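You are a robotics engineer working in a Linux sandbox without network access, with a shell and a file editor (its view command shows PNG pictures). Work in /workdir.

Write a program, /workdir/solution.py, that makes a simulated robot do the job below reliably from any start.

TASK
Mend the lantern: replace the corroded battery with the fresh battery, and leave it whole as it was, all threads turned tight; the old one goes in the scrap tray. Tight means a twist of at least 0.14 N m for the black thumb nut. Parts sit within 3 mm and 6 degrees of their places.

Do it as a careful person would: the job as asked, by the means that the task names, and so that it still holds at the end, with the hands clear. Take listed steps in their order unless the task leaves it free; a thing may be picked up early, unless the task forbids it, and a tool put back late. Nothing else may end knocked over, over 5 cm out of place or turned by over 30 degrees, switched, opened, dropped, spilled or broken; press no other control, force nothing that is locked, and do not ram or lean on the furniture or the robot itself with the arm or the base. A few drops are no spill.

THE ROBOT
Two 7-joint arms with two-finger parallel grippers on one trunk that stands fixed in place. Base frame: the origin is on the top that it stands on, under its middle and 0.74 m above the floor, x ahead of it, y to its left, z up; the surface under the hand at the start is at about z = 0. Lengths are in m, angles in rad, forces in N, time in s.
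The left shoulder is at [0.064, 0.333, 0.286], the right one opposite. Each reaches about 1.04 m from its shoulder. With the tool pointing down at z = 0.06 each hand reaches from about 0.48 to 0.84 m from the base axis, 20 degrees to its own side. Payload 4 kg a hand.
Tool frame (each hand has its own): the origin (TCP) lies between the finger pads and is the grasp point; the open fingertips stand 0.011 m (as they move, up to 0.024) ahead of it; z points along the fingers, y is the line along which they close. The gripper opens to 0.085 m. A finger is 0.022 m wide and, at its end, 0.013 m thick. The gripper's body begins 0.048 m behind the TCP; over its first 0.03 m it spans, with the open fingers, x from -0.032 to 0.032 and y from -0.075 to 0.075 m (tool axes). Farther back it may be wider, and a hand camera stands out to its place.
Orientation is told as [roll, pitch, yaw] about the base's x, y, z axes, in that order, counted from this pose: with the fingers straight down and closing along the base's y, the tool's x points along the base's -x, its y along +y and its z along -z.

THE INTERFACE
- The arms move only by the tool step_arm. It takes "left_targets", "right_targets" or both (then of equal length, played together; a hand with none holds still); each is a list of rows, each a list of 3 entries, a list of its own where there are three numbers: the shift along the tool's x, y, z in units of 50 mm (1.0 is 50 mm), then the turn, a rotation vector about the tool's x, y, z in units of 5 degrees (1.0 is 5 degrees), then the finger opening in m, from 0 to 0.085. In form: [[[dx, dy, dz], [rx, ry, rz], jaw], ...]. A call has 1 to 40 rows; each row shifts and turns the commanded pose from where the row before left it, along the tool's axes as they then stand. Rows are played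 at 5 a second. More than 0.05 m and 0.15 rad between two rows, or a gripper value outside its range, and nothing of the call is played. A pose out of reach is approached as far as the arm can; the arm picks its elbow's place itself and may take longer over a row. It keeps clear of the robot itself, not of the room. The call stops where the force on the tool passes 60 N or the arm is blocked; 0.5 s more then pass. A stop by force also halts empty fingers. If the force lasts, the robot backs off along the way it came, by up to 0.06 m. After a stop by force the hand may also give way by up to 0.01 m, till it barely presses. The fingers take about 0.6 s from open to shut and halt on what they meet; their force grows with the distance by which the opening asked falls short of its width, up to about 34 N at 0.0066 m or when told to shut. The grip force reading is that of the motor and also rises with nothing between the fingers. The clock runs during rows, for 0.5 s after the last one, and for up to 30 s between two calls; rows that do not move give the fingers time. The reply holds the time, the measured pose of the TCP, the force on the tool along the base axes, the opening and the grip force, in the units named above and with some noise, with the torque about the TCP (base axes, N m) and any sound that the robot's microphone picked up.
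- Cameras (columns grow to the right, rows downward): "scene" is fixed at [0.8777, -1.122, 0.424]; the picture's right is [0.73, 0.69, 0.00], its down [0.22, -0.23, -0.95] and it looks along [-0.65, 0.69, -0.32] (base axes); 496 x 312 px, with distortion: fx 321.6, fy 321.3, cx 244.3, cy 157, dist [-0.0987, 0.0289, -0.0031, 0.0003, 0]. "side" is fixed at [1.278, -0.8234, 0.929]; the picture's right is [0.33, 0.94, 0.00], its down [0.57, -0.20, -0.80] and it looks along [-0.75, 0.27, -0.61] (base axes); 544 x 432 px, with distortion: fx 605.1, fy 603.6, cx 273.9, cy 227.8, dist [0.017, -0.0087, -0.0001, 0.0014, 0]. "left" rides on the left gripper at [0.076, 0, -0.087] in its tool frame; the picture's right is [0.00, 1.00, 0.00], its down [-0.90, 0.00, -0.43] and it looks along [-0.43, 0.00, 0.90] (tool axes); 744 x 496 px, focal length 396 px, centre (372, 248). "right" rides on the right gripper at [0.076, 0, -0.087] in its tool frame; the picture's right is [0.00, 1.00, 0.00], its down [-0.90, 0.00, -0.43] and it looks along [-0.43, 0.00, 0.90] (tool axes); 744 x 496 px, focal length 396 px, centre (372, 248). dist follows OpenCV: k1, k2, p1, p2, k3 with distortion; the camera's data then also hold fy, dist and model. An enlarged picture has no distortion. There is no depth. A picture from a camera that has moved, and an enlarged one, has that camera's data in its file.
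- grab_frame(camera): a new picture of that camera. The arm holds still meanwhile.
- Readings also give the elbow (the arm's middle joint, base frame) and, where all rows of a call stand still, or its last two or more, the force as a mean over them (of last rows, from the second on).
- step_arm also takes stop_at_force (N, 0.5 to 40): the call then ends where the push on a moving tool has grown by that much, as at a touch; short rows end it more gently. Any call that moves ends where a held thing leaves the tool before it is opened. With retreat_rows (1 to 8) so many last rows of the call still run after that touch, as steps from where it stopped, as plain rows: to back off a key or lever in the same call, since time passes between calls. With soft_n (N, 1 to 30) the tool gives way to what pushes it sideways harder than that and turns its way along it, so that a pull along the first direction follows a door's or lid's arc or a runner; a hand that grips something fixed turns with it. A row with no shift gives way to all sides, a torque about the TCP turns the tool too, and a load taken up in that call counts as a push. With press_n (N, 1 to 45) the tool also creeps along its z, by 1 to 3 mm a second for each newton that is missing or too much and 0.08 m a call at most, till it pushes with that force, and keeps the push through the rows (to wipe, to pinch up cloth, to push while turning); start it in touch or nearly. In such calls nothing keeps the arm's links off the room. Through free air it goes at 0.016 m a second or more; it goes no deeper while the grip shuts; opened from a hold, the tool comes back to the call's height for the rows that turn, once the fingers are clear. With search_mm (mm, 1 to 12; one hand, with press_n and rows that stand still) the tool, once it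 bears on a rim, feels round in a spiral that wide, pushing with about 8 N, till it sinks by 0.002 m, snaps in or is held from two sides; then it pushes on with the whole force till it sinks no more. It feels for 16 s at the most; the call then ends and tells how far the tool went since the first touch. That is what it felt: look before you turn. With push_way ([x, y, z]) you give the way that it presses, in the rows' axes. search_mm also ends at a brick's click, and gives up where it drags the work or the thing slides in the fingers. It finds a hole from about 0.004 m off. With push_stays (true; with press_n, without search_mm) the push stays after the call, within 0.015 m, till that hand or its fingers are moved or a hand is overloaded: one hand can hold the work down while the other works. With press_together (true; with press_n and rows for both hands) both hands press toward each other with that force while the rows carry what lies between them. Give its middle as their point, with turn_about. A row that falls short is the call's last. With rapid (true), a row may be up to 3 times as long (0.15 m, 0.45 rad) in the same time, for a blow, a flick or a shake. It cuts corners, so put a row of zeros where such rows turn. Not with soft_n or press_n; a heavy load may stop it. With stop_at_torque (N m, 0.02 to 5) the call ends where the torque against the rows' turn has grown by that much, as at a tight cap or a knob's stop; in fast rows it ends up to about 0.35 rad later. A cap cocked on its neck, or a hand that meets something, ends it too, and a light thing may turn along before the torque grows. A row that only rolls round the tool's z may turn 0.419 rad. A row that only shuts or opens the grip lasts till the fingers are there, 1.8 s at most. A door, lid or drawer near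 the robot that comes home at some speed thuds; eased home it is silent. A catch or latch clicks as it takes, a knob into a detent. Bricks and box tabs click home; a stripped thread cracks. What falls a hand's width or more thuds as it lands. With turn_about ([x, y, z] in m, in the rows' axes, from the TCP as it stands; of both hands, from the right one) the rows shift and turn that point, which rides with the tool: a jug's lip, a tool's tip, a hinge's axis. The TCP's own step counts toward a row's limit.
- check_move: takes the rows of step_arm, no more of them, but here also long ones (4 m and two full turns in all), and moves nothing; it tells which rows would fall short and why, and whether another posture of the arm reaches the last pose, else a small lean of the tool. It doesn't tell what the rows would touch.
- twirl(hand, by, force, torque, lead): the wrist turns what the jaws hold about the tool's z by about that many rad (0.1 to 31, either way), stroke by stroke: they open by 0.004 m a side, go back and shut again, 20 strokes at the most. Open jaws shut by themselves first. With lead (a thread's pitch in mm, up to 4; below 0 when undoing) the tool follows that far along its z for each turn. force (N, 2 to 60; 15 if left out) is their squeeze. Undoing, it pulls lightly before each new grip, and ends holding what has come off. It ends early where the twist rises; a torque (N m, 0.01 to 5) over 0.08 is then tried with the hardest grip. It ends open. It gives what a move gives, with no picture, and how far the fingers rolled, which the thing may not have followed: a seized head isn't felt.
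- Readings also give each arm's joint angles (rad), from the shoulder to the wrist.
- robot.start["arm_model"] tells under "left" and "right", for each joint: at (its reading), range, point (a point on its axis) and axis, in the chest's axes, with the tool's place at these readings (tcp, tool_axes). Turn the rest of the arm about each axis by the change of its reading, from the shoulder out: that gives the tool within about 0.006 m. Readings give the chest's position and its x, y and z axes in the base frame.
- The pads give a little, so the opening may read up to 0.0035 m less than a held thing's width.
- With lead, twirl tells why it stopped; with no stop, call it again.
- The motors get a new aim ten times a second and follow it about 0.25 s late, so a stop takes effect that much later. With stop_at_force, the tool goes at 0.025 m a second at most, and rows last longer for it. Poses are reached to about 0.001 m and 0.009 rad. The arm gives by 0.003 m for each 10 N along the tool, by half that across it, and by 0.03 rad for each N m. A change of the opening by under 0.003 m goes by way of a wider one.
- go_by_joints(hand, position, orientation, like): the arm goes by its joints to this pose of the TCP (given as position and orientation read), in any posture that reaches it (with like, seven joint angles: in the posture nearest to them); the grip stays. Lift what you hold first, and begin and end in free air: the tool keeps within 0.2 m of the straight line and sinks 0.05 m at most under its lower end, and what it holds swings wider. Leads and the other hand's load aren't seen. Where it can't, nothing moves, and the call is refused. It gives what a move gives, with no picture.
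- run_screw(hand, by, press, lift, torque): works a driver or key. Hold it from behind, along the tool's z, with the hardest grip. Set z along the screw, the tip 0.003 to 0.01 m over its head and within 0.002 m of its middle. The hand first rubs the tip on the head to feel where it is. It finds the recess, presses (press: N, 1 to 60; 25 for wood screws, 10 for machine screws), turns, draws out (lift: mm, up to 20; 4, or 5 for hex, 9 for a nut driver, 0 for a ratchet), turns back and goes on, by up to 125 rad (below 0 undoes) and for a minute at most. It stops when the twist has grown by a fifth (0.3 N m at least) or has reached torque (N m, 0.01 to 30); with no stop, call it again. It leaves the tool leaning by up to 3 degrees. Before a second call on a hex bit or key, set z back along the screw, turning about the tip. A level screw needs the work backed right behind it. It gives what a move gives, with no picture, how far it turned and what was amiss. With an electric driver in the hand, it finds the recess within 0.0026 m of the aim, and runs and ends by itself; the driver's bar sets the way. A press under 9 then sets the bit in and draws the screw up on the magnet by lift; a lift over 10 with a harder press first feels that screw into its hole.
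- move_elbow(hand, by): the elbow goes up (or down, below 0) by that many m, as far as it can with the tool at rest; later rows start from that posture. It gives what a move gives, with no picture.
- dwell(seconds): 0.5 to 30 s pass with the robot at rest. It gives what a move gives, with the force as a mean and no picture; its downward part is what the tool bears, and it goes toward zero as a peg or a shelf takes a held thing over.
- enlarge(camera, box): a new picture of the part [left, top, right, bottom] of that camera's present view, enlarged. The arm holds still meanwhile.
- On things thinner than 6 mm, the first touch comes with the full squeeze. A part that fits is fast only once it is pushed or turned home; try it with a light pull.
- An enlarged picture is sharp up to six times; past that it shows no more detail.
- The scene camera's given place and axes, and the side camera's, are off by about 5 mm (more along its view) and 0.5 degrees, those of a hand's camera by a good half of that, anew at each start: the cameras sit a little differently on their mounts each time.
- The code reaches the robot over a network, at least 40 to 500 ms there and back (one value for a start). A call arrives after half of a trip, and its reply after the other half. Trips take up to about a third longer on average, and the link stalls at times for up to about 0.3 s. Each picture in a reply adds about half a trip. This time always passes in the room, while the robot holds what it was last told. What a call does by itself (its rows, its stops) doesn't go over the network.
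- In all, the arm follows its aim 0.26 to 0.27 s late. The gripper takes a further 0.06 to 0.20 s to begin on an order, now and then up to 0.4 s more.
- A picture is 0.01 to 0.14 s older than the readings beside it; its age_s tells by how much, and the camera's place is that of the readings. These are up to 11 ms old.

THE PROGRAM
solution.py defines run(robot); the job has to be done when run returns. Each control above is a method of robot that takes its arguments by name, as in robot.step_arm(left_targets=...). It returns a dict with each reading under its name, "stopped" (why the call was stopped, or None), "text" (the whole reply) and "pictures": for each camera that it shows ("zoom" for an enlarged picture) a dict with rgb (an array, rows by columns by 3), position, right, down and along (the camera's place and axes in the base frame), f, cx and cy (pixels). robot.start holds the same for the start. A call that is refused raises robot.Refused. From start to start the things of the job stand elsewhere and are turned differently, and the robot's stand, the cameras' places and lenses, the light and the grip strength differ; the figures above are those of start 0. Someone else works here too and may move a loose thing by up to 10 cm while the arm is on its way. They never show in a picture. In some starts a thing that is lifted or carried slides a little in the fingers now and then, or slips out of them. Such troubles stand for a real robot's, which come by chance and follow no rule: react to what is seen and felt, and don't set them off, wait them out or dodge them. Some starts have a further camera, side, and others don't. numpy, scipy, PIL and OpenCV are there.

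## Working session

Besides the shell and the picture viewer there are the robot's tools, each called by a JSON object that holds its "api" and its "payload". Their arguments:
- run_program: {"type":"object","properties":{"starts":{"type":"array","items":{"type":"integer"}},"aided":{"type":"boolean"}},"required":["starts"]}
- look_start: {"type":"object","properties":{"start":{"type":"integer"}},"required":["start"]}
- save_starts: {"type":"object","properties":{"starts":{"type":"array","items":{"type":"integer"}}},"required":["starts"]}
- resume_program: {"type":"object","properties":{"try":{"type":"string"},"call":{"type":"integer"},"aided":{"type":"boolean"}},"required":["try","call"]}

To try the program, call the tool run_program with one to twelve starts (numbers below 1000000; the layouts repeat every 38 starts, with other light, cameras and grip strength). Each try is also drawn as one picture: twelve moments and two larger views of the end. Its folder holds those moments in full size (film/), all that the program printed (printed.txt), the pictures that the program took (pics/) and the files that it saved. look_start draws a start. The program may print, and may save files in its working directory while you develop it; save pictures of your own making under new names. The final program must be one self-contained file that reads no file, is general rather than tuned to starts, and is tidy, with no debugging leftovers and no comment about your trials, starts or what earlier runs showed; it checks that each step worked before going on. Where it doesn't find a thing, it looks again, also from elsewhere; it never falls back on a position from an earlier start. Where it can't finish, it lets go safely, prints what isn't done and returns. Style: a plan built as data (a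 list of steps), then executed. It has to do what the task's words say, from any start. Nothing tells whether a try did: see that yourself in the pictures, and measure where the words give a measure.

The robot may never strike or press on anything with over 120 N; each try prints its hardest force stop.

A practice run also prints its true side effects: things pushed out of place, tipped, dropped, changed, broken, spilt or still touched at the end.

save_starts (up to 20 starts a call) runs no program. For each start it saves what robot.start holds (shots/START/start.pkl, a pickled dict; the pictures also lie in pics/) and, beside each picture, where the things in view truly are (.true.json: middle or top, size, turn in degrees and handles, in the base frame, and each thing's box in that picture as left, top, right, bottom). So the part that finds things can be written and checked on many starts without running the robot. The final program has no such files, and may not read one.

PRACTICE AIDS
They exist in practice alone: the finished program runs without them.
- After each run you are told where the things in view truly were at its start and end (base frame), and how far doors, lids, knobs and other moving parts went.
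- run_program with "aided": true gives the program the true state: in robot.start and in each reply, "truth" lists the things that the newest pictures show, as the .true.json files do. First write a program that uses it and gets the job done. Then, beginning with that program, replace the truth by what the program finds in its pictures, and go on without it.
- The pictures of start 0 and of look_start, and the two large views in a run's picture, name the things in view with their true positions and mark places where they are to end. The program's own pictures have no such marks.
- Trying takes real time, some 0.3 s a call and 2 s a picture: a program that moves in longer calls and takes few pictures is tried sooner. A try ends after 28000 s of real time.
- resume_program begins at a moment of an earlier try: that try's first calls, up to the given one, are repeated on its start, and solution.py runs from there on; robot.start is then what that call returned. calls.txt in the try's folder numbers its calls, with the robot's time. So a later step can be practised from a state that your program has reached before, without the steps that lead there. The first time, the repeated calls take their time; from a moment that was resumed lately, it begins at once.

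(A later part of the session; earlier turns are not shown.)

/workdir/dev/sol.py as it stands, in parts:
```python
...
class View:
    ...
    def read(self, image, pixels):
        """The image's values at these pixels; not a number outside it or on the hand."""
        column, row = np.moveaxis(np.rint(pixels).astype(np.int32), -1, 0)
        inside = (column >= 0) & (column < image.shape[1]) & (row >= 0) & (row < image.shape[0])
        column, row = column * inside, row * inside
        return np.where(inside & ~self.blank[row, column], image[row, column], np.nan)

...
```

```bash
cd /workdir; for s in 112 113 114 115 116 117 118 119 120 123; do echo "######## $s"; grep -n "INJECT \|TROUBLE\|trace" runs/031_start$s/log.txt | sed -E "s/\[\('.*//" | cut -c1-170 | head -24; done
```

```text
######## 112
54:!!!! TROUBLE the leaflet is not to be seen 
301:#### INJECT globe at [ 0.334 -0.15   0.19 ] speed 0.11 from lantern 0.08
305:!!!! TROUBLE INJECTED globe 
311:       trace globe False ERR(-178.6 216.6 193.0) 0.0F tilt 90/0.0 None [([0.533, -0.377, 0.029], 90)]
314:       trace globe False ERR(-178.6 216.6 193.0) 0.0F tilt 90/0.0 None [([0.533, -0.377, 0.029], 90)]
317:       trace globe False ERR(-178.6 216.6 193.0) 0.0F tilt 90/0.0 None [([0.533, -0.377, 0.029], 90)]
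344:       trace globe False ERR(-178.6 216.6 193.0) 0.0F tilt 90/0.0 None [([0.533, -0.377, 0.029], 90)]
347:       trace globe False ERR(-178.6 216.6 193.0) 0.0F tilt 90/0.0 None [([0.533, -0.377, 0.029], 90)]
350:       trace globe False ERR(-178.6 216.6 193.0) 0.0F tilt 90/0.0 None [([0.533, -0.377, 0.029], 90)]
378:       trace globe False ERR(-178.6 216.6 193.0) 0.0F tilt 90/0.0 None [([0.533, -0.377, 0.029], 90)]
381:       trace globe False ERR(-178.6 216.6 193.0) 0.0F tilt 90/0.0 None [([0.533, -0.377, 0.029], 90)]
384:       trace globe False ERR(-178.6 216.6 193.0) 0.0F tilt 90/0.0 None [([0.533, -0.377, 0.029], 90)]
440:!!!! TROUBLE stopped in row 11 (right hand): the force on the tool changed by as much as was asked; the commanded pose now lies on the row's line, as far along as the
447:!!!! TROUBLE stopped in row 12 (right hand): the force on the tool changed by as much as was asked; the commanded pose now lies on the row's line, as far along as the
454:!!!! TROUBLE stopped in row 11 (right hand): the force on the tool changed by as much as was asked; the commanded pose now lies on the row's line, as far along as the
461:!!!! TROUBLE stopped in row 11 (right hand): the force on the tool changed by as much as was asked; the commanded pose now lies on the row's line, as far along as the
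468:!!!! TROUBLE stopped in row 11 (right hand): the force on the tool changed by as much as was asked; the commanded pose now lies on the row's line, as far along as the
475:!!!! TROUBLE stopped in row 11 (right hand): the force on the tool changed by as much as was asked; the commanded pose now lies on the row's line, as far along as the
482:!!!! TROUBLE stopped in row 11 (right hand): the force on the tool changed by as much as was asked; the commanded pose now lies on the row's line, as far along as the
489:!!!! TROUBLE stopped in row 11 (right hand): the force on the tool changed by as much as was asked; the commanded pose now lies on the row's line, as far along as the
######## 113
44:!!!! TROUBLE the leaflet is not to be seen 
171:#### INJECT first nut at [ 0.33  -0.579  0.246] speed 0.07 from lantern 0.09
175:!!!! TROUBLE INJECTED first nut 
180:       trace first nut False ERR(21.0 3.7 181.0) 0.0 tilt 90/0.0 None [([0.238, -0.454, 0.161], 0), ([0.322, -0.585, 0.011], 90)]
183:       trace first nut True ERR(149.8 -29.9 -13.8) 0.0 tilt 90/14.4 tray [([0.238, -0.454, 0.161], 0), ([0.322, -0.585, 0.011], 90)]
216:!!!! TROUBLE the first nut was not where it had been 
222:       trace first nut False ERR(149.4 -29.5 -13.8) 0.0 tilt 90/14.4 tray [([0.238, -0.454, 0.161], 0), ([0.322, -0.585, 0.011], 90)]
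225:       trace first nut False ERR(149.4 -29.5 -13.8) 0.0 tilt 90/14.4 tray [([0.238, -0.454, 0.161], 0), ([0.322, -0.585, 0.011], 90)]
228:       trace first nut False ERR(149.4 -29.5 -13.8) 0.0 tilt 90/14.4 tray [([0.238, -0.454, 0.161], 0), ([0.322, -0.585, 0.011], 90)]
267:       trace first nut False ERR(149.4 -29.5 -13.8) 0.0 tilt 90/14.4 tray [([0.238, -0.454, 0.161], 0), ([0.322, -0.585, 0.011], 90)]
270:       trace first nut False ERR(149.4 -29.5 -13.8) 0.0 tilt 90/14.4 tray [([0.238, -0.454, 0.161], 0), ([0.322, -0.585, 0.011], 90)]
273:       trace first nut False ERR(149.4 -29.5 -13.8) 0.0 tilt 90/14.4 tray [([0.238, -0.454, 0.161], 0), ([0.322, -0.585, 0.011], 90)]
439:#### INJECT deck at [ 0.258 -0.445  0.191] speed 0.06 from lantern 0.07
443:!!!! TROUBLE INJECTED deck 
449:       trace deck True ERR(0.5 0.3 0.0) 0.3 tilt 0/0.0 None [([0.349, -0.348, 0.033], 0)]
475:#### INJECT bar at [ 0.284 -0.372  0.156] speed 0.07 from lantern 0.17
479:!!!! TROUBLE INJECTED bar 
484:       trace bar True ERR(-0.1 -0.2 0.6) -1.2F tilt 0/6.5 None [([0.209, -0.399, 0.007], 0)]
674:#### INJECT deck at [ 0.349 -0.348  0.09 ] speed 0.05 from lantern 0.18
678:!!!! TROUBLE INJECTED deck 
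683:       trace deck True ERR(-0.1 -0.2 0.0) 0.4 tilt 0/0.0 None [([0.351, -0.351, 0.033], 0)]
863:!!!! TROUBLE the second nut is not to be seen 
900:!!!! TROUBLE the second nut was not where it had been 
913:!!!! TROUBLE no hand gets at the second nut 
######## 114
264:#### INJECT globe at [ 0.607 -0.41   0.112] speed 0.12 from lantern 0.29
268:!!!! TROUBLE INJECTED globe 
274:       trace globe False ERR(-120.6 16.5 9.0) 0.0 tilt 90/0.0 None [([0.746, -0.416, 0.029], 90)]
277:       trace globe False ERR(-120.6 16.5 9.0) 0.0 tilt 90/0.0 None [([0.746, -0.416, 0.029], 90)]
280:       trace globe False ERR(-120.6 16.5 9.0) 0.0 tilt 90/0.0 None [([0.746, -0.416, 0.029], 90)]
300:       trace globe False ERR(-120.6 16.5 9.0) 0.0 tilt 90/0.0 None [([0.746, -0.416, 0.029], 90)]
303:       trace globe False ERR(-120.6 16.5 9.0) 0.0 tilt 90/0.0 None [([0.746, -0.416, 0.029], 90)]
306:       trace globe False ERR(-120.6 16.5 9.0) 0.0 tilt 90/0.0 None [([0.746, -0.416, 0.029], 90)]
333:       trace globe False ERR(-120.6 16.5 9.0) 0.0 tilt 90/0.0 None [([0.746, -0.416, 0.029], 90)]
336:       trace globe False ERR(-120.6 16.5 9.0) 0.0 tilt 90/0.0 None [([0.746, -0.416, 0.029], 90)]
339:       trace globe False ERR(-120.6 16.5 9.0) 0.0 tilt 90/0.0 None [([0.746, -0.416, 0.029], 90)]
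366:       trace globe False ERR(-120.6 16.5 9.0) 0.0 tilt 90/0.0 None [([0.746, -0.416, 0.029], 90)]
369:       trace globe False ERR(-120.6 16.5 9.0) 0.0 tilt 90/0.0 None [([0.746, -0.416, 0.029], 90)]
372:       trace globe False ERR(-120.6 16.5 9.0) 0.0 tilt 90/0.0 None [([0.746, -0.416, 0.029], 90)]
403:       trace globe False ERR(-120.6 16.5 9.0) 0.0 tilt 90/0.0 None [([0.746, -0.416, 0.029], 90)]
406:       trace globe False ERR(-120.6 16.5 9.0) 0.0 tilt 90/0.0 None [([0.746, -0.416, 0.029], 90)]
409:       trace globe False ERR(-120.6 16.5 9.0) 0.0 tilt 90/0.0 None [([0.746, -0.416, 0.029], 90)]
444:       trace globe False ERR(-120.6 16.5 9.0) 0.0 tilt 90/0.0 None [([0.746, -0.416, 0.029], 90)]
447:       trace globe False ERR(-120.6 16.5 9.0) 0.0 tilt 90/0.0 None [([0.746, -0.416, 0.029], 90)]
450:       trace globe False ERR(-120.6 16.5 9.0) 0.0 tilt 90/0.0 None [([0.746, -0.416, 0.029], 90)]
480:       trace globe False ERR(-120.6 16.5 9.0) 0.0 tilt 90/0.0 None [([0.746, -0.416, 0.029], 90)]
483:       trace globe False ERR(-120.6 16.5 9.0) 0.0 tilt 90/0.0 None [([0.746, -0.416, 0.029], 90)]
486:       trace globe False ERR(-120.6 16.5 9.0) 0.0 tilt 90/0.0 None [([0.746, -0.416, 0.029], 90)]
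######## 115
165:#### INJECT first nut at [ 0.399 -0.67   0.124] speed 0.03 from lantern 0.21
169:!!!! TROUBLE INJECTED first nut 
174:       trace first nut False ERR(1.3 15.1 3.0) 0.0F tilt 90/0.0 None [([0.247, -0.444, 0.161], 0), ([0.398, -0.691, 0.011], 90)]
177:       trace first nut False ERR(1.3 15.1 3.0) 0.0F tilt 90/0.0 None [([0.247, -0.444, 0.161], 0), ([0.398, -0.691, 0.011], 90)]
180:       trace first nut True ERR(1.6 0.7 3.5) 0.0F tilt 90/8.6 None [([0.247, -0.444, 0.161], 0), ([0.398, -0.691, 0.011], 90)]
234:#### INJECT second nut at [ 0.514 -0.43   0.135] speed 0.08 from lantern 0.24
238:!!!! TROUBLE INJECTED second nut 
243:       trace second nut True ERR(-1.4 1.0 0.0) 0.0 tilt 0/0.0 None [([0.512, -0.429, 0.009], 0), ([0.398, -0.691, 0.011], 90)]
324:#### INJECT deck at [ 0.27  -0.354  0.19 ] speed 0.11 from lantern 0.14
328:!!!! TROUBLE INJECTED deck 
333:       trace deck True ERR(0.4 -0.3 0.0) -0.4 tilt 0/0.0 None [([0.287, -0.337, 0.033], 0)]
388:#### INJECT corroded battery at [ 0.287 -0.497  0.143] speed 0.05 from lantern 0.00
392:!!!! TROUBLE INJECTED corroded battery 
398:       trace corroded battery True ERR(0.3 5.1 7.0) -0.1 tilt 8/9.7 lantern [([0.287, -0.498, 0.036], 8)]
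508:#### INJECT bar at [ 0.418 -0.679  0.175] speed 0.05 from lantern 0.20
512:!!!! TROUBLE INJECTED bar 
517:       trace bar True ERR(0.5 0.8 0.0) 0.2F tilt 0/4.8 None [([0.434, -0.679, 0.007], 0)]
695:#### INJECT globe at [ 0.534 -0.466  0.137] speed 0.12 from lantern 0.25
699:!!!! TROUBLE INJECTED globe 
705:       trace globe False ERR(-48.7 -47.0 7.0) 0.0 tilt 90/0.0 None [([0.56, -0.426, 0.029], 90)]
708:       trace globe False ERR(-48.7 -47.0 7.0) 0.0 tilt 90/0.0 None [([0.56, -0.426, 0.029], 90)]
711:       trace globe False ERR(-48.7 -47.0 7.0) 0.0 tilt 90/0.0 None [([0.56, -0.426, 0.029], 90)]
737:       trace globe False ERR(-48.7 -47.0 7.0) 0.0 tilt 90/0.0 None [([0.56, -0.426, 0.029], 90)]
740:       trace globe False ERR(-48.7 -47.0 7.0) 0.0 tilt 90/0.0 None [([0.56, -0.426, 0.029], 90)]
######## 116
122:#### INJECT first nut at [ 0.329 -0.594  0.129] speed 0.04 from lantern 0.30
126:!!!! TROUBLE INJECTED first nut 
131:       trace first nut True ERR(-0.5 0.4 0.0) 0.0F tilt 0/0.0 None [([0.349, -0.235, 0.161], 0), ([0.331, -0.591, 0.009], 0)]
187:#### INJECT second nut at [ 0.326 -0.134  0.166] speed 0.04 from lantern 0.17
191:!!!! TROUBLE INJECTED second nut 
197:       trace second nut False ERR(-154.9 124.0 0.0) 0.0 tilt 90/0.0 None [([0.477, -0.253, 0.011], 90), ([0.331, -0.591, 0.009], 0)]
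202:       trace second nut False ERR(-154.9 124.0 0.0) 0.0 tilt 90/0.0 None [([0.477, -0.253, 0.011], 90), ([0.331, -0.591, 0.009], 0)]
205:       trace second nut False ERR(-154.9 124.0 0.0) 0.0 tilt 90/0.0 None [([0.477, -0.253, 0.011], 90), ([0.331, -0.591, 0.009], 0)]
238:       trace second nut False ERR(-154.9 124.0 0.0) 0.0 tilt 90/0.0 None [([0.477, -0.253, 0.011], 90), ([0.331, -0.591, 0.009], 0)]
242:       trace second nut False ERR(-154.9 124.0 0.0) 0.0 tilt 90/0.0 None [([0.477, -0.253, 0.011], 90), ([0.331, -0.591, 0.009], 0)]
245:       trace second nut False ERR(-154.9 124.0 0.0) 0.0 tilt 90/0.0 None [([0.477, -0.253, 0.011], 90), ([0.331, -0.591, 0.009], 0)]
272:       trace second nut False ERR(-154.9 124.0 0.0) 0.0 tilt 90/0.0 None [([0.477, -0.253, 0.011], 90), ([0.331, -0.591, 0.009], 0)]
275:       trace second nut False ERR(-154.9 124.0 0.0) 0.0 tilt 90/0.0 None [([0.477, -0.253, 0.011], 90), ([0.331, -0.591, 0.009], 0)]
279:       trace second nut False ERR(-154.9 124.0 0.0) 0.0 tilt 90/0.0 None [([0.477, -0.253, 0.011], 90), ([0.331, -0.591, 0.009], 0)]
308:       trace second nut False ERR(-154.9 124.0 0.0) 0.0 tilt 90/0.0 None [([0.477, -0.253, 0.011], 90), ([0.331, -0.591, 0.009], 0)]
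311:       trace second nut False ERR(-154.9 124.0 0.0) 0.0 tilt 90/0.0 None [([0.477, -0.253, 0.011], 90), ([0.331, -0.591, 0.009], 0)]
314:       trace second nut False ERR(-154.9 124.0 0.0) 0.0 tilt 90/0.0 None [([0.477, -0.253, 0.011], 90), ([0.331, -0.591, 0.009], 0)]
345:       trace second nut False ERR(-154.9 124.0 0.0) 0.0 tilt 90/0.0 None [([0.477, -0.253, 0.011], 90), ([0.331, -0.591, 0.009], 0)]
348:       trace second nut False ERR(-154.9 124.0 0.0) 0.0 tilt 90/0.0 None [([0.477, -0.253, 0.011], 90), ([0.331, -0.591, 0.009], 0)]
351:       trace second nut False ERR(-154.9 124.0 0.0) 0.0 tilt 90/0.0 None [([0.477, -0.253, 0.011], 90), ([0.331, -0.591, 0.009], 0)]
422:#### INJECT globe at [ 0.525 -0.375  0.071] speed 0.03 from lantern 0.18
426:!!!! TROUBLE INJECTED globe 
433:       trace globe False ERR(81.4 -54.4 9.0) 0.0F tilt 90/0.0 None [([0.443, -0.32, 0.029], 90)]
436:       trace globe False ERR(81.4 -54.4 9.0) 0.0F tilt 90/0.0 None [([0.443, -0.32, 0.029], 90)]
######## 117
249:#### INJECT globe at [0.568 0.413 0.131] speed 0.11 from lantern 0.20
253:!!!! TROUBLE INJECTED globe 
259:       trace globe True ERR(-0.1 0.7 0.0) 0.0F tilt 0/0.0 None [([0.555, 0.412, 0.035], 0)]
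282:#### INJECT deck at [0.243 0.24  0.158] speed 0.05 from lantern 0.18
286:!!!! TROUBLE INJECTED deck 
291:       trace deck True ERR(0.2 0.1 0.0) 0.4F tilt 0/0.0 None [([0.233, 0.239, 0.033], 0)]
317:#### INJECT bar at [0.401 0.381 0.17 ] speed 0.05 from lantern 0.04
321:!!!! TROUBLE INJECTED bar 
327:       trace bar True ERR(0.3 0.6 -0.0) 0.5F tilt 0/0.0 lantern [([0.403, 0.372, 0.059], 0)]
623:!!!! TROUBLE the hood has moved 
######## 118
304:!!!! TROUBLE stopped (right hand): the held thing left the tool; the commanded pose is now the measured one 
309:       trace deck False ERR(-29.2 -115.5 230.0) -3.9 tilt 142/0.0 None [([0.338, -0.139, 0.033], 142)]
312:       trace deck False ERR(-29.2 -115.5 230.0) -3.9 tilt 142/0.0 None [([0.338, -0.139, 0.033], 142)]
315:       trace deck False ERR(-29.2 -115.5 230.0) -3.9 tilt 142/0.0 None [([0.338, -0.139, 0.033], 142)]
342:       trace deck False ERR(-29.2 -115.5 230.0) -3.9 tilt 142/0.0 None [([0.338, -0.139, 0.033], 142)]
345:       trace deck False ERR(-29.2 -115.5 230.0) -3.9 tilt 142/0.0 None [([0.338, -0.139, 0.033], 142)]
348:       trace deck False ERR(-29.2 -115.5 230.0) -3.9 tilt 142/0.0 None [([0.338, -0.139, 0.033], 142)]
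375:       trace deck False ERR(-29.2 -115.5 230.0) -3.9 tilt 142/0.0 None [([0.338, -0.139, 0.033], 142)]
378:       trace deck False ERR(-29.2 -115.5 230.0) -3.9 tilt 142/0.0 None [([0.338, -0.139, 0.033], 142)]
381:       trace deck False ERR(-29.2 -115.5 230.0) -3.9 tilt 142/0.0 None [([0.338, -0.139, 0.033], 142)]
403:       trace deck False ERR(-29.2 -115.5 230.0) -3.9 tilt 142/0.0 None [([0.338, -0.139, 0.033], 142)]
406:       trace deck False ERR(-29.2 -115.5 230.0) -3.9 tilt 142/0.0 None [([0.338, -0.139, 0.033], 142)]
409:       trace deck False ERR(-29.2 -115.5 230.0) -3.9 tilt 142/0.0 None [([0.338, -0.139, 0.033], 142)]
431:       trace deck False ERR(-29.2 -115.5 230.0) -3.9 tilt 142/0.0 None [([0.338, -0.139, 0.033], 142)]
434:       trace deck False ERR(-29.2 -115.5 230.0) -3.9 tilt 142/0.0 None [([0.338, -0.139, 0.033], 142)]
437:       trace deck False ERR(-29.2 -115.5 230.0) -3.9 tilt 142/0.0 None [([0.338, -0.139, 0.033], 142)]
459:       trace deck False ERR(-29.2 -115.5 230.0) -3.9 tilt 142/0.0 None [([0.338, -0.139, 0.033], 142)]
462:       trace deck False ERR(-29.2 -115.5 230.0) -3.9 tilt 142/0.0 None [([0.338, -0.139, 0.033], 142)]
465:       trace deck False ERR(-29.2 -115.5 230.0) -3.9 tilt 142/0.0 None [([0.338, -0.139, 0.033], 142)]
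497:       trace deck False ERR(-29.2 -115.5 230.0) -3.9 tilt 142/0.0 None [([0.338, -0.139, 0.033], 142)]
500:       trace deck False ERR(-29.2 -115.5 230.0) -3.9 tilt 142/0.0 None [([0.338, -0.139, 0.033], 142)]
503:       trace deck False ERR(-29.2 -115.5 230.0) -3.9 tilt 142/0.0 None [([0.338, -0.139, 0.033], 142)]
######## 119
44:!!!! TROUBLE the leaflet is not to be seen 
172:#### INJECT first nut at [ 0.609 -0.517  0.23 ] speed 0.05 from lantern 0.06
176:!!!! TROUBLE INJECTED first nut 
181:       trace first nut True ERR(0.0 0.1 -3.0) 0.0 tilt 0/0.0 lantern [([0.609, -0.518, 0.164], 0), ([0.517, -0.607, 0.161], 0)]
386:#### INJECT deck at [ 0.587 -0.513  0.189] speed 0.11 from lantern 0.05
390:!!!! TROUBLE INJECTED deck 
396:       trace deck False ERR(66.5 -98.8 230.0) 37.4F tilt 142/0.0 None [([0.529, -0.394, 0.033], 142)]
399:       trace deck False ERR(66.5 -98.8 230.0) 37.4F tilt 142/0.0 None [([0.529, -0.394, 0.033], 142)]
402:       trace deck False ERR(66.5 -98.8 230.0) 37.4F tilt 142/0.0 None [([0.529, -0.394, 0.033], 142)]
429:       trace deck False ERR(66.5 -98.8 230.0) 37.4F tilt 142/0.0 None [([0.529, -0.394, 0.033], 142)]
432:       trace deck False ERR(66.5 -98.8 230.0) 37.4F tilt 142/0.0 None [([0.529, -0.394, 0.033], 142)]
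435:       trace deck False ERR(66.5 -98.8 230.0) 37.4F tilt 142/0.0 None [([0.529, -0.394, 0.033], 142)]
459:       trace deck False ERR(66.5 -98.8 230.0) 37.4F tilt 142/0.0 None [([0.529, -0.394, 0.033], 142)]
462:       trace deck False ERR(66.5 -98.8 230.0) 37.4F tilt 142/0.0 None [([0.529, -0.394, 0.033], 142)]
465:       trace deck False ERR(66.5 -98.8 230.0) 37.4F tilt 142/0.0 None [([0.529, -0.394, 0.033], 142)]
489:       trace deck False ERR(66.5 -98.8 230.0) 37.4F tilt 142/0.0 None [([0.529, -0.394, 0.033], 142)]
492:       trace deck False ERR(66.5 -98.8 230.0) 37.4F tilt 142/0.0 None [([0.529, -0.394, 0.033], 142)]
495:       trace deck False ERR(66.5 -98.8 230.0) 37.4F tilt 142/0.0 None [([0.529, -0.394, 0.033], 142)]
525:       trace deck False ERR(66.5 -98.8 230.0) 37.4F tilt 142/0.0 None [([0.529, -0.394, 0.033], 142)]
528:       trace deck False ERR(66.5 -98.8 230.0) 37.4F tilt 142/0.0 None [([0.529, -0.394, 0.033], 142)]
531:       trace deck False ERR(66.5 -98.8 230.0) 37.4F tilt 142/0.0 None [([0.529, -0.394, 0.033], 142)]
560:       trace deck False ERR(66.5 -98.8 230.0) 37.4F tilt 142/0.0 None [([0.529, -0.394, 0.033], 142)]
563:       trace deck False ERR(66.5 -98.8 230.0) 37.4F tilt 142/0.0 None [([0.529, -0.394, 0.033], 142)]
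566:       trace deck False ERR(66.5 -98.8 230.0) 37.4F tilt 142/0.0 None [([0.529, -0.394, 0.033], 142)]
######## 120
217:#### INJECT second nut at [ 0.288 -0.315  0.251] speed 0.03 from lantern 0.06
221:!!!! TROUBLE INJECTED second nut 
226:       trace second nut False ERR(5.1 3.0 35.0) 0.0 tilt 47/0.0 None [([0.552, -0.274, 0.009], 0), ([0.287, -0.321, 0.163], 47)]
229:       trace second nut False ERR(5.1 3.0 35.0) 0.0 tilt 47/0.0 None [([0.552, -0.274, 0.009], 0), ([0.287, -0.321, 0.163], 47)]
232:       trace second nut False ERR(5.1 3.0 35.0) 0.0 tilt 47/0.0 None [([0.552, -0.274, 0.009], 0), ([0.287, -0.321, 0.163], 47)]
262:       trace second nut False ERR(5.1 3.0 35.0) 0.0 tilt 47/0.0 None [([0.552, -0.274, 0.009], 0), ([0.287, -0.321, 0.163], 47)]
265:       trace second nut True ERR(-3.1 5.9 11.2) 0.0 tilt 47/46.8 lantern [([0.552, -0.274, 0.009], 0), ([0.287, -0.321, 0.163], 47)]
283:!!!! TROUBLE the fingers do not get round the second nut 
315:!!!! TROUBLE the fingers do not get round the second nut 
342:!!!! TROUBLE the fingers do not get round the second nut 
383:!!!! TROUBLE the second nut was not where it had been 
388:       trace second nut False ERR(-267.7 -41.5 153.8) 0.0 tilt 0/46.8 lantern [([0.552, -0.274, 0.009], 0), ([0.161, 0.073, 0.011], 90)]
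391:       trace second nut True ERR(-142.6 54.5 -9.2) 0.0 tilt 0/13.8 None [([0.552, -0.274, 0.009], 0), ([0.161, 0.073, 0.011], 90)]
477:#### INJECT deck at [ 0.362 -0.414  0.114] speed 0.11 from lantern 0.16
481:!!!! TROUBLE INJECTED deck 
487:       trace deck True ERR(-0.4 -0.4 0.0) 0.2F tilt 0/0.0 None [([0.361, -0.412, 0.033], 0)]
710:!!!! TROUBLE the globe has moved 
881:!!!! TROUBLE the second nut is not to be seen 
900:!!!! TROUBLE no hand gets at the second nut 
941:!!!! TROUBLE the second nut is not to be seen 
978:!!!! TROUBLE the second nut was not where it had been 
991:!!!! TROUBLE no hand gets at the second nut 
1002:!!!! TROUBLE no hand gets at the second nut 
1020:!!!! TROUBLE no hand gets at the second nut 
######## 123
80:!!!! TROUBLE the tray is not to be seen 
381:#### INJECT deck at [ 0.464 -0.383  0.181] speed 0.11 from lantern 0.15
385:!!!! TROUBLE INJECTED deck 
390:       trace deck False ERR(68.9 -37.9 0.0) 10.5F tilt 41/0.0 None [([0.413, -0.358, 0.058], 41)]
393:       trace deck False ERR(68.9 -37.9 0.0) 10.5F tilt 41/0.0 None [([0.413, -0.358, 0.058], 41)]
396:       trace deck False ERR(68.9 -37.9 0.0) 10.5F tilt 41/0.0 None [([0.413, -0.358, 0.058], 41)]
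427:       trace deck False ERR(68.9 -37.9 0.0) 10.5F tilt 41/0.0 None [([0.413, -0.358, 0.058], 41)]
430:       trace deck False ERR(68.9 -37.9 0.0) 10.5F tilt 41/0.0 None [([0.413, -0.358, 0.058], 41)]
433:       trace deck False ERR(68.9 -37.9 0.0) 10.5F tilt 41/0.0 None [([0.413, -0.358, 0.058], 41)]
458:       trace deck False ERR(68.9 -37.9 0.0) 10.5F tilt 41/0.0 None [([0.413, -0.358, 0.058], 41)]
461:       trace deck False ERR(68.9 -37.9 0.0) 10.5F tilt 41/0.0 None [([0.413, -0.358, 0.058], 41)]
464:       trace deck False ERR(68.9 -37.9 0.0) 10.5F tilt 41/0.0 None [([0.413, -0.358, 0.058], 41)]
489:       trace deck False ERR(68.9 -37.9 0.0) 10.5F tilt 41/0.0 None [([0.413, -0.358, 0.058], 41)]
492:       trace deck False ERR(68.9 -37.9 0.0) 10.5F tilt 41/0.0 None [([0.413, -0.358, 0.058], 41)]
495:       trace deck False ERR(68.9 -37.9 0.0) 10.5F tilt 41/0.0 None [([0.413, -0.358, 0.058], 41)]
528:       trace deck False ERR(68.9 -37.9 0.0) 10.5F tilt 41/0.0 None [([0.413, -0.358, 0.058], 41)]
531:       trace deck False ERR(68.9 -37.9 0.0) 10.5F tilt 41/0.0 None [([0.413, -0.358, 0.058], 41)]
534:       trace deck False ERR(68.9 -37.9 0.0) 10.5F tilt 41/0.0 None [([0.413, -0.358, 0.058], 41)]
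565:       trace deck False ERR(68.9 -37.9 0.0) 10.5F tilt 41/0.0 None [([0.413, -0.358, 0.058], 41)]
568:       trace deck False ERR(68.9 -37.9 0.0) 10.5F tilt 41/0.0 None [([0.413, -0.358, 0.058], 41)]
571:       trace deck False ERR(68.9 -37.9 0.0) 10.5F tilt 41/0.0 None [([0.413, -0.358, 0.058], 41)]
603:       trace deck False ERR(68.9 -37.9 0.0) 10.5F tilt 41/0.0 None [([0.413, -0.358, 0.058], 41)]
606:       trace deck False ERR(68.9 -37.9 0.0) 10.5F tilt 41/0.0 None [([0.413, -0.358, 0.058], 41)]
609:       trace deck False ERR(68.9 -37.9 0.0) 10.5F tilt 41/0.0 None [([0.413, -0.358, 0.058], 41)]
```

```bash
cd /workdir; cat > /tmp/slips.py <<'E'
import json,glob,os,numpy as np,re
np.set_printoptions(precision=3,suppress=True,linewidth=220)
for f in sorted(glob.glob('/workdir/runs/*/log.jsonl')):
    run=f.split('/')[-2]
    rows=[json.loads(l) for l in open(f)]
    txt=open(f.replace('jsonl','txt')).read()
    steps=[(int(m.group(2)),m.group(1)) for m in re.finditer(r'==== \d+ (.*) \(call (\d+)\)',txt)]
    for i,d in enumerate(rows):
        r=d['reply']
        if 'left the tool' in str(r.get('stopped')):
            side=d['args'].get('hand') or ('left' if 'left_targets' in d['args'] else 'right')
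            if 'INJECT' in txt and '_drop' in d['where']: continue
            st=[s for c,s in steps if c<d['n']][-1:]
            # find grip call
            j=i
            while j>0 and not (rows[j]['where'].endswith('take') or rows[j]['where'].endswith('take>grip')): j-=1
            g=rows[j]['reply']
            print(run,d['n'],st,d['where'][-26:],'at',np.array(r[side+'_position']),'from',np.array(g[side+'_position']),'dt %.1f'%(r['time']-g['time']))
E
python3 /tmp/slips.py; ls runs | wc -l
```

```text
123Traceback (most recent call last):
  File "/tmp/slips.py", line 6, in <module>
    txt=open(f.replace('jsonl','txt')).read()
        ~~~~^^^^^^^^^^^^^^^^^^^^^^^^^^
FileNotFoundError: [Errno 2] No such file or directory: '/workdir/runs/008_start0/log.txt'
```

```bash
cd /workdir; cat dev/rv.py dev/ck.py; cat dev/bench.py | head -60; ls dev; du -sh runs; df -h /workdir | tail -1
```

```text
"""Views from a run's folder."""
import sys,os
os.environ['OMP_NUM_THREADS']='1'; os.environ['OPENBLAS_NUM_THREADS']='1'
sys.path.insert(0,'/workdir/dev')
from vt import *
import json,glob,geo,time
from PIL import Image
def rundir(r,s): return '/workdir/runs/%03d_start%d'%(r,s)
def calls(d): return [json.loads(l) for l in open(d+'/log.jsonl')]
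def pics(d):
    """list of (call record, picture dict, state) for each grab"""
    C=calls(d); F=sorted(f for f in glob.glob(d+'/pics/*.png') if not os.path.basename(f).startswith('000'))
    st=dict(geo.load(int(d.split('start')[1])%38)); out=[]; k=0
    for c in C:
        st.update(c['reply'])
        if c['call']=='grab_frame':
            p=json.load(open(F[k][:-3]+'json')); p={a:(np.array(b) if isinstance(b,list) else b) for a,b in p.items()}
            p['rgb']=np.array(Image.open(F[k]).convert('RGB')); k+=1
            out.append((c,p,dict(st)))
    return out
def view(x,mount=np.eye(4)):
    c,p,st=x; cam=c['args']['camera']
    if cam not in('left','right'): return View(p)
    return View(p,(),toolpose(st,cam)@LENS,mount,[b.placed(toolpose(st,cam)) for b in fingers(st[cam+"_grip_width"])])
def true(x,name,k=0):
    t=[t for t in x[2]['truth'] if name in t['name'] and 'foot_top_z' in t]
    if len(t)<=k: return None
    t=t[k]; return frame((*t['centre'][:2],t['foot_top_z'][0]),np.radians(t['yaw']))
def anytrue(P,name):
    return next((true(x,name) for x in P if true(x,name) is not None),None)
from mkworld import *
import sol
from sol import *
np.set_printoptions(suppress=True,linewidth=200,precision=3)
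def ck(run,s,k): return loadck(rundir(run,s)+'/ck%s.pkl'%(k if k=='end' else '%02d'%k))
def names(j,arm,*but):
    s=j.scene; idle=s.other(arm)
    out=[t.name+str(i) for t in s.things.values() if t.known and not any(b in (arm,*but) for b in t.bearers) for i,_ in enumerate(t.blocks)]
    return out+['stand%d'%i for i in range(len(s.stand))]+['wall']+['idle%d'%i for i in range(4)]
def why(j,arm,pose,hand,*but):
    q=arm.chain.solve(pose); sp=arm.chain.span(pose)
    if q is None: return 'noIK span %.3f roll %.2f'%(sp,wrap(heading(pose)-arm.chain.bearing(pose[:3,3])))
    g=gaps(j.planner.obstacles(arm,*but),arm.balls(q,hand)); N=names(j,arm,*but)
    return 'span %.3f q7 %.2f post %s '%(sp,q[6],j.planner.posture(arm,pose) is not None)+' '.join('%s %.3f'%(N[i],g[i]) for i in np.argsort(g)[:2])
def whyaccess(j,t):
    for _,arm,grip in j.planner.holds(t,t.base):
        tool=t.pose@grip; but=(t,t.base) if t.base is j.lantern else (t,)
        print(t.name,arm.side,t.pose[:3,3],why(j,arm,tool,hand_balls(t.opening),*but),'|',why(j,arm,hover(tool,t.base),hand_balls(t.opening),*but))
from ds import *
from multiprocessing import Pool
import collections
STEP={'fresh battery':12,'bar':13,'deck':14,'globe':15,'hood':16,'second nut':17,'first nut':18}
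def refresh(j):
    for new in job_things():
        j.things[new.name].blocks=new.blocks; j.things[new.name].grain=new.grain
def work(a):
    d,names,neg=a; cv2.setNumThreads(1); out=[]; rng=np.random.default_rng(1)
    P=pics(d); J={}; steps=[]
    for l in open(d+'/log.txt'):
        m=re.match(r'==== (\d+) .*call (\d+)',l)
        if m: steps.append((int(m.group(2)),int(m.group(1))))
    for x in P:
        n=x[0]['n']; step=max(k for c,k in steps if c<n); w=x[0]['where']
        name=next((k for k,v in STEP.items() if v==step),None)
        if name is None or not('reach_for' in w or 'look_at' in w or 'hunt' in w): continue
        j=loadck(d+'/ck%02d.pkl'%step); s=j.scene; arm=s.arms[x[0]['args']['camera']=='right']
        v=view(x,arm.mount if arm.mount is not None else np.eye(4)); v.trued=arm.mount is not None
        def truepose(t):
            T=[q for q in x[2]['truth'] if q['name']==TRUE[t.name] and 'foot_top_z' in q]
            if not T: return None
            q=min(T,key=lambda q:np.linalg.norm(q['centre'][:2]-t.pose[:2,3]))
            return frame((*q['centre'][:2],q['foot_top_z'][0]),np.radians(q['yaw']))
        if not neg:
            t=s.things[name]; T=truepose(t)
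            if name not in names or T is None or T[2,3]>0.002 or 'reach_for' not in w: continue
            t0=time.time(); m=s.search(t,[v],T[:3,3]+rng.uniform(-0.07,0.07,3),0.15)
            out.append((name,'%s:%d'%(d.split('start')[1],n),m and (np.hypot(*(m.pose-T)[:2,3]),m.hits,m.share,abs(wrap(heading(m.pose)-heading(T)))>2),time.time()-t0))
        elif 'hover_over' in w or 'look_at' in w:
            mid=v.eye+v.pose[:3,2]*v.eye[2]/-v.pose[2,2]
            for k in names:
                t=s.things[k]
                if t.base is not None or np.hypot(*(t.pose[:2,3]-mid[:2]))<0.28 or rng.random()<0.5: continue
                T=truepose(t)
                if T is not None and np.hypot(*(T[:2,3]-mid[:2]))<0.28: continue
                t0=time.time(); m=s.search(t,[v],mid,0.15)
                out.append((k,'%s:%d'%(d.split('start')[1],n),m and (1,m.hits,m.share,m.pose[:2,3].round(2)),time.time()-t0))
    return out
if __name__=='__main__':
    runs=sys.argv[1].split(','); neg=sys.argv[2]=='neg'; names=sys.argv[3].split(',') if len(sys.argv)>3 else list(STEP)+['lantern','tray']*neg
    ds=sorted(sum([glob.glob('/workdir/runs/%s_start*'%r) for r in runs],[]))
    with Pool(2) as p: R=sum(p.map(work,[(d,names,neg) for d in ds],1),[])
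    for k in names:
        r=[x for x in R if x[0]==k]
        if not r: continue
        ok=[x[2] for x in r if x[2] and x[2][0]<0.004]
        print(k,len(r),'ok',len(ok),'share',np.percentile([o[2] for o in ok],[0,10,50]).round(2) if ok else '','hits',min([o[1] for o in ok],default=0),'flips',sum(bool(o[3]) for o in ok) if 'batt' in k else '','t %.1f'%np.mean([x[3] for x in r]),
              '\n   none',[x[1] for x in r if not x[2]] if not neg else '','\n   wrong',['%s %.0fmm %d %.2f'%(x[1],x[2][0]*1000,x[2][1],x[2][2]) for x in r if x[2] and x[2][0]>=0.004])
a1.py
a2.py
a3.py
base_e9.txt
bench.py
bias.py
bias2.py
bias3.py
c1.py
ck.py
creep.py
ds.py
e1.py
e2.py
e3.py
e4.py
e5.py
e6.py
e7.py
el.py
fake.py
fk.sh
fw.py
geo.py
h1.py
h2.py
held.py
l1.py
l2.py
lay.py
mkworld.py
mount0.npy
moved.py
o1.py
o1.txt
o1s.txt
o2.py
o2.txt
rv.py
slides.py
sol.py
src_e10
src_e2
src_e7
src_e8
src_e9
stats.py
sub.py
surv.py
sw.py
t1.py
t2.py
t3.py
t4.py
t5.py
t6.py
t7.py
tables.pkl
tail.py
tr.py
tri.py
v1.py
v2.py
v3.py
v4.py
vt.py
w.py
world.pkl
x1.py
x10.py
x11.py
x2.py
x3.py
x4.py
x5.py
x6.py
x7.py
x8.py
x9.py
xlib.py
4.2G	runs
/dev/vda        252G  5.9G   76G   8% /
```

```bash
cd /workdir; sed -i "s|    txt=open(f.replace('jsonl','txt')).read()|    if not os.path.exists(f.replace('jsonl','txt')): continue\n    txt=open(f.replace('jsonl','txt')).read()|" /tmp/slips.py; python3 /tmp/slips.py; cat dev/mkworld.py dev/fk.sh; cat dev/fake.py
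```

```text
022_start17 126 ['take off the first nut'] recover at [ 0.492 -0.357  0.225] from [ 0.39  -0.314  0.179] dt 48.0
026_start12 382 ['put back the deck'] put_in>bring>take>go at [-0.216 -0.03   0.128] from [-0.216 -0.03   0.061] dt 2.7
026_start18 183 ['take off the hood'] >set_aside>put>set_down>go at [0.235 0.044 0.109] from [ 0.327 -0.259  0.201] dt 12.7
028_start43 376 ['put back the deck'] t_in>bring>pick_up>take>go at [0.484 0.021 0.162] from [0.485 0.02  0.062] dt 3.4
028_start43 615 ['return the lantern to its place'] eturn_lantern>haul>take>go at [ 0.563 -0.558  0.242] from [ 0.564 -0.558  0.183] dt 2.5
029_start53 168 ['take off the second nut'] side>put>travel>move>swing at [ 0.51  -0.38   0.149] from [ 0.244 -0.46   0.201] dt 10.3
029_start56 179 ['take off the hood'] take_off>pick_up>take>go at [ 0.325 -0.255  0.269] from [ 0.326 -0.255  0.201] dt 2.5
029_start64 178 ['take off the hood'] side>put>travel>move>swing at [ 0.177 -0.651  0.209] from [0.17  0.066 0.201] dt 13.2
029_start66 390 ['put in the fresh battery'] t_in>bring>pick_up>take>go at [-0.241 -0.031  0.153] from [-0.241 -0.03   0.054] dt 3.3
030_start104 203 ['take off the hood'] se_views>travel>move>swing at [-0.3    0.025  0.15 ] from [ 0.23  -0.181  0.202] dt 20.2
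030_start64 367 ['put in the fresh battery'] ring>put>travel>move>swing at [ 0.125 -0.102  0.219] from [ 0.125 -0.101  0.054] dt 7.0
031_start118 227 ['take off the deck'] side>put>travel>move>swing at [ 0.308 -0.254  0.251] from [ 0.34  -0.336  0.226] dt 11.1
from rv import *
import sol,pickle
def loadck(path):
    class U(pickle.Unpickler):
        def persistent_load(s,name): return np.frombuffer(__import__('zlib').decompress(name[2]),bool).reshape(name[1]) if name[0]=='blank' else None if name=='robot' else np.zeros(name[1],np.uint8) if isinstance(name,tuple) else getattr(sol,name)
        def find_class(s,m,n): return getattr(sol,n) if hasattr(sol,n) and 'numpy' not in m else super().find_class(m,n)
    return U(open(path,'rb')).load()
if __name__=='__main__':
    W=pickle.load(open('world.pkl','rb')) if os.path.exists('world.pkl') else {}
    NAMES={'lantern':'red lantern body','tray':'scrap tray','leaflet':'leaflet','fresh battery':'fresh battery'}
    for d in sorted(glob.glob('/workdir/runs/'+sys.argv[1]+'_start*')):
        n=int(d.split('start')[1]); f=d+'/ck02.pkl' if os.path.exists(d+'/ck02.pkl') else d+'/ckend.pkl'
        j=loadck(f); s=j.scene; T={}
        for c in calls(d)[::-1]:
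            for t in c['reply'].get('truth',[]): T[t['name']]=t
        w={'table':s.table}; o=[]
        for k,v in NAMES.items():
            if not s.things[k].known: o.append(k+' MISSING'); continue
            P=s.things[k].pose; w[k]=P
            if v in T:
                Q=P@frame((-0.137,0.0735,0)) if k=='leaflet' else P
                o.append('%s %.0fmm %.1f'%(k[:4],np.linalg.norm(Q[:2,3]-T[v]['centre'][:2])*1000,(np.degrees(heading(P))-T[v]['yaw']+90)%180-90))
        if n<38: W[n]=w
        print(n,fmt(s.table),' | '.join(o))
    pickle.dump(W,open('world.pkl','wb'))
#!/bin/sh
cd /workdir/dev; SEED=$1 python -u fake.py "$2" 99 2>&1 | sed 's/fi>r se>r ho>r gl>r de>r ba>r/R/; s/fi>l se>l ho>l gl>l de>l ba>l/L/; s/ back0.000.0.00//; s/cal4 //g; s/pics [0-9]* //' | cut -c1-200
"""Kinematic stand-in for the robot: tests the planner alone, with true places instead of pictures."""
import sys,time,pickle,os,traceback
os.environ['OMP_NUM_THREADS']='1'; os.environ['OPENBLAS_NUM_THREADS']='1'
sys.path.insert(0,'/workdir/dev')
import sol,geo
from sol import *
cv2.setNumThreads(1)
NAMES={'lantern':'red lantern body','tray':'scrap tray','leaflet':'leaflet','fresh battery':'fresh battery'}
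WORLD=pickle.load(open('/workdir/dev/world.pkl','rb')) if os.path.exists('/workdir/dev/world.pkl') else {}
class Fake:
    class Refused(Exception): pass
    def __init__(s,n): s.start=geo.load(n); s.t=0; s.pics=0; s.log=[]
    def grab_frame(s,camera): s.pics+=1; s.t+=1.4; return dict(pictures={camera:s.start['pictures'][camera]})
def line(a,goal,step=0.02,**o):
    d=apart(a.pose,goal)[0]; a.robot.t+=0.9+(d/0.025 if 'stop_at_force' in o else d/step/5)
    q=a.chain.solve(goal)
    if q is None:
        print('   line: no IK',np.round(goal[:3,3],3),round(a.chain.span(goal),3)); return True
    track(a,[between(a.pose,goal,k) for k in np.linspace(0,1,int(d/0.02)+2)])
    a.pose,a.joints=goal,q; return False
def track(a,poses):
    j=a.robot.job
    for t in j.scene.riders(a):
        P=np.array([(p@t.place)[:3,3] for p in poses]); j.paths.append((t.name,P,Hazard(j.scene,t).at((P[1:]+P[:-1])/2) if np.ptp(P[:,:2],axis=0).max()>0.01 else 0))
def exposure(j):
    L=off=edge=high=higher=risk=0; s=j.scene
    for n,P,H in j.paths:
        d=np.linalg.norm(np.diff(P,axis=0),axis=1); M=(P[1:]+P[:-1])/2
        L+=d.sum(); off+=d[~s.on_table(M,0.01)].sum(); edge+=d[~s.on_table(M,0.06)].sum()
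        far=np.hypot(*(M-j.work)[:,:2].T)>0.15
        high+=d[(M[:,2]>0.13)&far].sum(); higher+=d[(M[:,2]>0.25)&far].sum(); risk+=(H*np.linalg.norm(np.diff(P,axis=0)[:,:2],axis=1)).sum()
    return L,off,edge,high,higher,risk
def swing(a,q):
    track(a,[a.chain.forward(k)[0] for k in np.linspace(a.joints,q,15)])
    a.robot.t+=1+3*np.abs(q-a.joints).max(); a.pose,a.joints=a.chain.forward(q)[0],q; a.robot.log.append((a.side,q))
def grip(a,j):
    a.width=j+0.009 if j<a.jaw and j>0.004 and round(j+0.009,4) in(0.047,0.0215,0.0135,0.016,0.024,0.058) else j; a.jaw=j; a.robot.t+=1
Arm.line,Arm.swing,Arm.grip=line,swing,grip
Arm.holds=lambda a,w:True
_view=Scene.view
def view(s,arm,picture=None):
    v=_view(s,arm)
    if not hasattr(arm,'v0'): arm.v0=1
    pass
    v2=v; v2.trued=True
    arm.view=v2; return v2
Scene.view=view
class M: pass
def search(s,thing,views,middle,reach):
    P=s.truth.get(thing.name)
    if P is None: return None
    m=M(); m.pose=P; m.worth=views[0].shows(carry(P,thing.blocks[0].grid(0.03))).mean()
    s.vis.setdefault(thing.name,[]).append(round(m.worth,1))
    return m if m.worth>0.5 else None
Scene.search=search
M.good=True; M.absent=False
Scene.sight=lambda s,t,v:M
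Scene.sight_held=lambda s,t:M
Scene.confirm=lambda *a:None
_ft=Scene.find_table
def ft(s,views):
    if s.table is None:
        if s.n in WORLD: s.table=WORLD[s.n]['table']
        else: _ft(s,views)
Scene.find_table=ft
Job.check_grip=lambda *a:None
class FM:
    def __init__(s,model,pose,views,*a,**k): s.pose=pose; s.mount=np.eye(4); s.share=1
_cal=Job.calibrate
def cal(j,arm,thing):
    old,sol.Match=sol.Match,FM; p=j.robot.pics
    try: return _cal(j,arm,thing)
    finally: sol.Match=old; j.notes.append('cal%d'%(j.robot.pics-p))
Job.calibrate=cal
def fc(j):
    j.look_at(j.lantern,j.planner.worker)
Job.find_contacts=fc
def lower(j,thing,goal): thing.base.go(goal@inverse(thing.place),stop_at_force=3); j.robot.t+=5
Job.set_down=lower
Job.insert=lambda j,t:lower(j,t,frame((j.lantern.pose@t.seat)[:3,3],heading(t.pose if t.blocks is NUT else j.lantern.pose@t.seat)))
def unscrew(j,nut,arm): j.robot.t+=90; arm.go(arm.chain.upright(arm.pose[:3,3],SWEEP))
Job.unscrew=unscrew
def screw_on(j,nut,arm): j.robot.t+=90; j.insert(nut)
Job.screw_on=screw_on
def tighten(j,name):
    nut,arm=j.things[name],j.planner.worker
    j.reach_for(nut,arm,inverse(nut.pose)@arm.chain.upright(nut.pose[:3,3]+0.0295*UP,1.0)); arm.go(hover(arm.pose,j.lantern)); j.robot.t+=10
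Job.tighten=tighten
_put=Job.put
def put(j,thing,base,place):
    arm=thing.base; _put(j,thing,base,place)
    if base is None: j.notes.append('%s>%s'%(thing.name[:2],arm.side[0])); j.parked.append([b.placed(thing.pose) for b in thing.blocks])
Job.put=put
_reach=Job.reach_for
def reach(j,thing,arm,grip):
    if thing.base is None and thing.name==j.victim:
        j.victim=None; j.travel(arm,hover(thing.pose@grip,None)); s=j.scene
        for _ in range(100):
            a=j.rng.uniform(0,2*PI); P=shifted(thing.pose,j.rng.uniform(0.05,0.1)*np.array([np.cos(a),np.sin(a),0]))@frame(yaw=0 if thing.round else j.rng.uniform(-0.15,0.15))
            B=moved_balls(P,as_balls(s.model(thing)))
            if clearance(s.solids(thing)+s.stand,B)>0.008 and s.on_table(B[:,:3],0.005).all():
                thing.place=P; j.notes.append('MOVED %s(%.2f,%.2f)'%(thing.name,*P[:2,3])); raise Trouble('moved')
    if not np.allclose(grip[2,2],-1,atol=0.01): j.notes.append('lean%.2f'%np.arccos(-grip[2,2]))
    _reach(j,thing,arm,grip)
Job.reach_for=reach
def slide(j,thing):
    way=j.planner.slide(thing)
    if way is None: raise Trouble('no slide')
    arm,press,goal=way; j.hover_over(thing,arm,press); j.notes.append('SLIDE %s %s %.2f lean%.2f'%(thing.name,arm.side[0],apart(goal,thing.pose)[0],np.arccos(-press[2,2])))
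    thing.place=goal; arm.go(hover(goal@press,None)); j.look_at(thing)
Job.slide=slide
def one(n,upto=99,seed=None,verbose=False):
    r=Fake(n); j=Job(r); T=geo.truth(n); s=j.scene; s.n=n; s.vis={}; j.notes=[]; j.parked=[]; j.paths=[]; r.job=j; j.work=np.zeros(3)
    j.rng=np.random.default_rng([n,seed or 0]); j.victim=None if seed is None else j.rng.choice(['lantern','fresh battery','fresh battery','bar','deck','globe','hood','first nut','second nut'])
    s.truth={k:frame((*T[v]['centre'][:2],0),np.radians(T[v]['yaw'])) for k,v in NAMES.items() if v in T}
    if 'leaflet' in s.truth: s.truth['leaflet']=s.truth['leaflet']@frame((0.137,-0.0735,0))
    if n in WORLD: s.truth.update({k:v for k,v in WORLD[n].items() if k!='table'})
    t0=time.time(); ok=True
    for words,step,*a in PLAN[:upto]:
        step=getattr(Job,step.__name__); t1=time.time()
        j.planner.unbar()
        for k in range(3):
            try:
                if k: j.recover()
                step(j,*a); break
            except Trouble as e:
                if str(e)!='moved': print('  ',n,words,':',e)
        else: ok=False; break
        if 'room' in words: j.work=j.lantern.pose[:3,3]; j.notes.append('W=%s d%.2f r%.2f'%(j.planner.worker.side[0],apart(j.origin,j.lantern.pose)[0],j.planner.worker.chain.radius(j.lantern.pose[:3,3]))); j.parked.append([b.placed(j.lantern.pose) for b in LANTERN])
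        if verbose: print(words,'t=%.0f cpu %.1f'%(r.t,time.time()-t1))
    if ok and upto>22: j.notes.append('back%.3f/%.2f'%apart(j.origin,j.lantern.pose))
    if not ok: pickle.dump(n,open('/tmp/failed','wb'))
    if verbose==2: return j
    print(n,'OK' if ok else 'FAIL','t=%.0f pics %d cpu %.0f'%(r.t,r.pics,time.time()-t0),'L%.1f off%.2f edge%.2f hi%.1f/%.1f R%.0f'%exposure(j),len(j.overviews)-4,' '.join(j.notes),s.vis if upto<3 else '',flush=True)
    return j
def plot(j,res=0.0042,W=400,H=260):
    s=j.scene; im=np.full((H,W,3),40,np.uint8); Ti=inverse(s.table)
    def px(p): q=carry(Ti,p); return np.rint(np.stack([W/2+q[...,0]/res,H/2-32-q[...,1]/res],-1)).astype(np.int32)
    def poly(b,c,fill=True):
        h=cv2.convexHull(px(b.grid(0.01)))
        cv2.fillConvexPoly(im,h,c) if fill else cv2.polylines(im,[h],True,c,1)
    poly(TABLE[0].placed(s.table),(170,170,170))
    for a in s.arms:
        for r in(0.25,0.65): cv2.circle(im,tuple(px(a.chain.shoulder).tolist()),int(r/res),(120,120,120),1)
        poly(a.chain.column()[0],(255,255,255)); poly(a.solids(a.home)[3],(90,90,90),False)
    for b in POST[:2]: poly(b,(0,0,0))
    for k,c in(('leaflet',(200,230,230)),('tray',(255,80,0)),('fresh battery',(30,30,30)),('lantern',(0,0,220))):
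        if k in s.truth:
            for b in s.things[k].blocks[:4 if k=='leaflet' else 2]: poly(b.placed(s.truth[k]),c)
    for P in j.parked: poly(max(P,key=lambda b:b.half[0]*b.half[1]),(0,120,0) if len(P)<8 else (0,0,255),False)
    for n,P,_ in j.paths:
        for p,q in zip(P,P[1:]): cv2.line(im,tuple(px(p).tolist()),tuple(px(q).tolist()),(0,200,0) if p[2]<0.13 else (0,140,255) if p[2]<0.25 else (255,0,255),1)
    cv2.putText(im,'%d %s'%(s.n,j.notes[0] if j.notes else ''),(3,H-8),0,0.5,(0,255,255),1)
    return im
def work(a):
    import signal
    def h(*a): raise TimeoutError
    signal.signal(signal.SIGALRM,h); signal.alarm(500)
    try: return plot(one(*a))
    except Exception: print(a,'CRASH',[(f.name,f.lineno) for f in traceback.extract_tb(sys.exc_info()[2])][2:10],repr(sys.exc_info()[1]),flush=True); return np.zeros((260,400,3),np.uint8)
def many(ns,upto=99,shift=None):
    from multiprocessing import Pool
    with Pool(2) as p: ims=p.map(work,[(n,upto,shift) for n in ns],1)
    while len(ims)%4: ims.append(ims[0]*0)
    cv2.imwrite('/workdir/pics/t.png',np.vstack([np.hstack(ims[i:i+4]) for i in range(0,len(ims),4)]))
if __name__=='__main__':
    if len(sys.argv)>3: one(eval(sys.argv[1])[0],int(sys.argv[2]),eval(os.environ.get('SEED','None')),verbose=True)
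    else: many(eval(sys.argv[1]),int(sys.argv[2]) if len(sys.argv)>2 else 99,eval(os.environ.get('SEED','None')))
```

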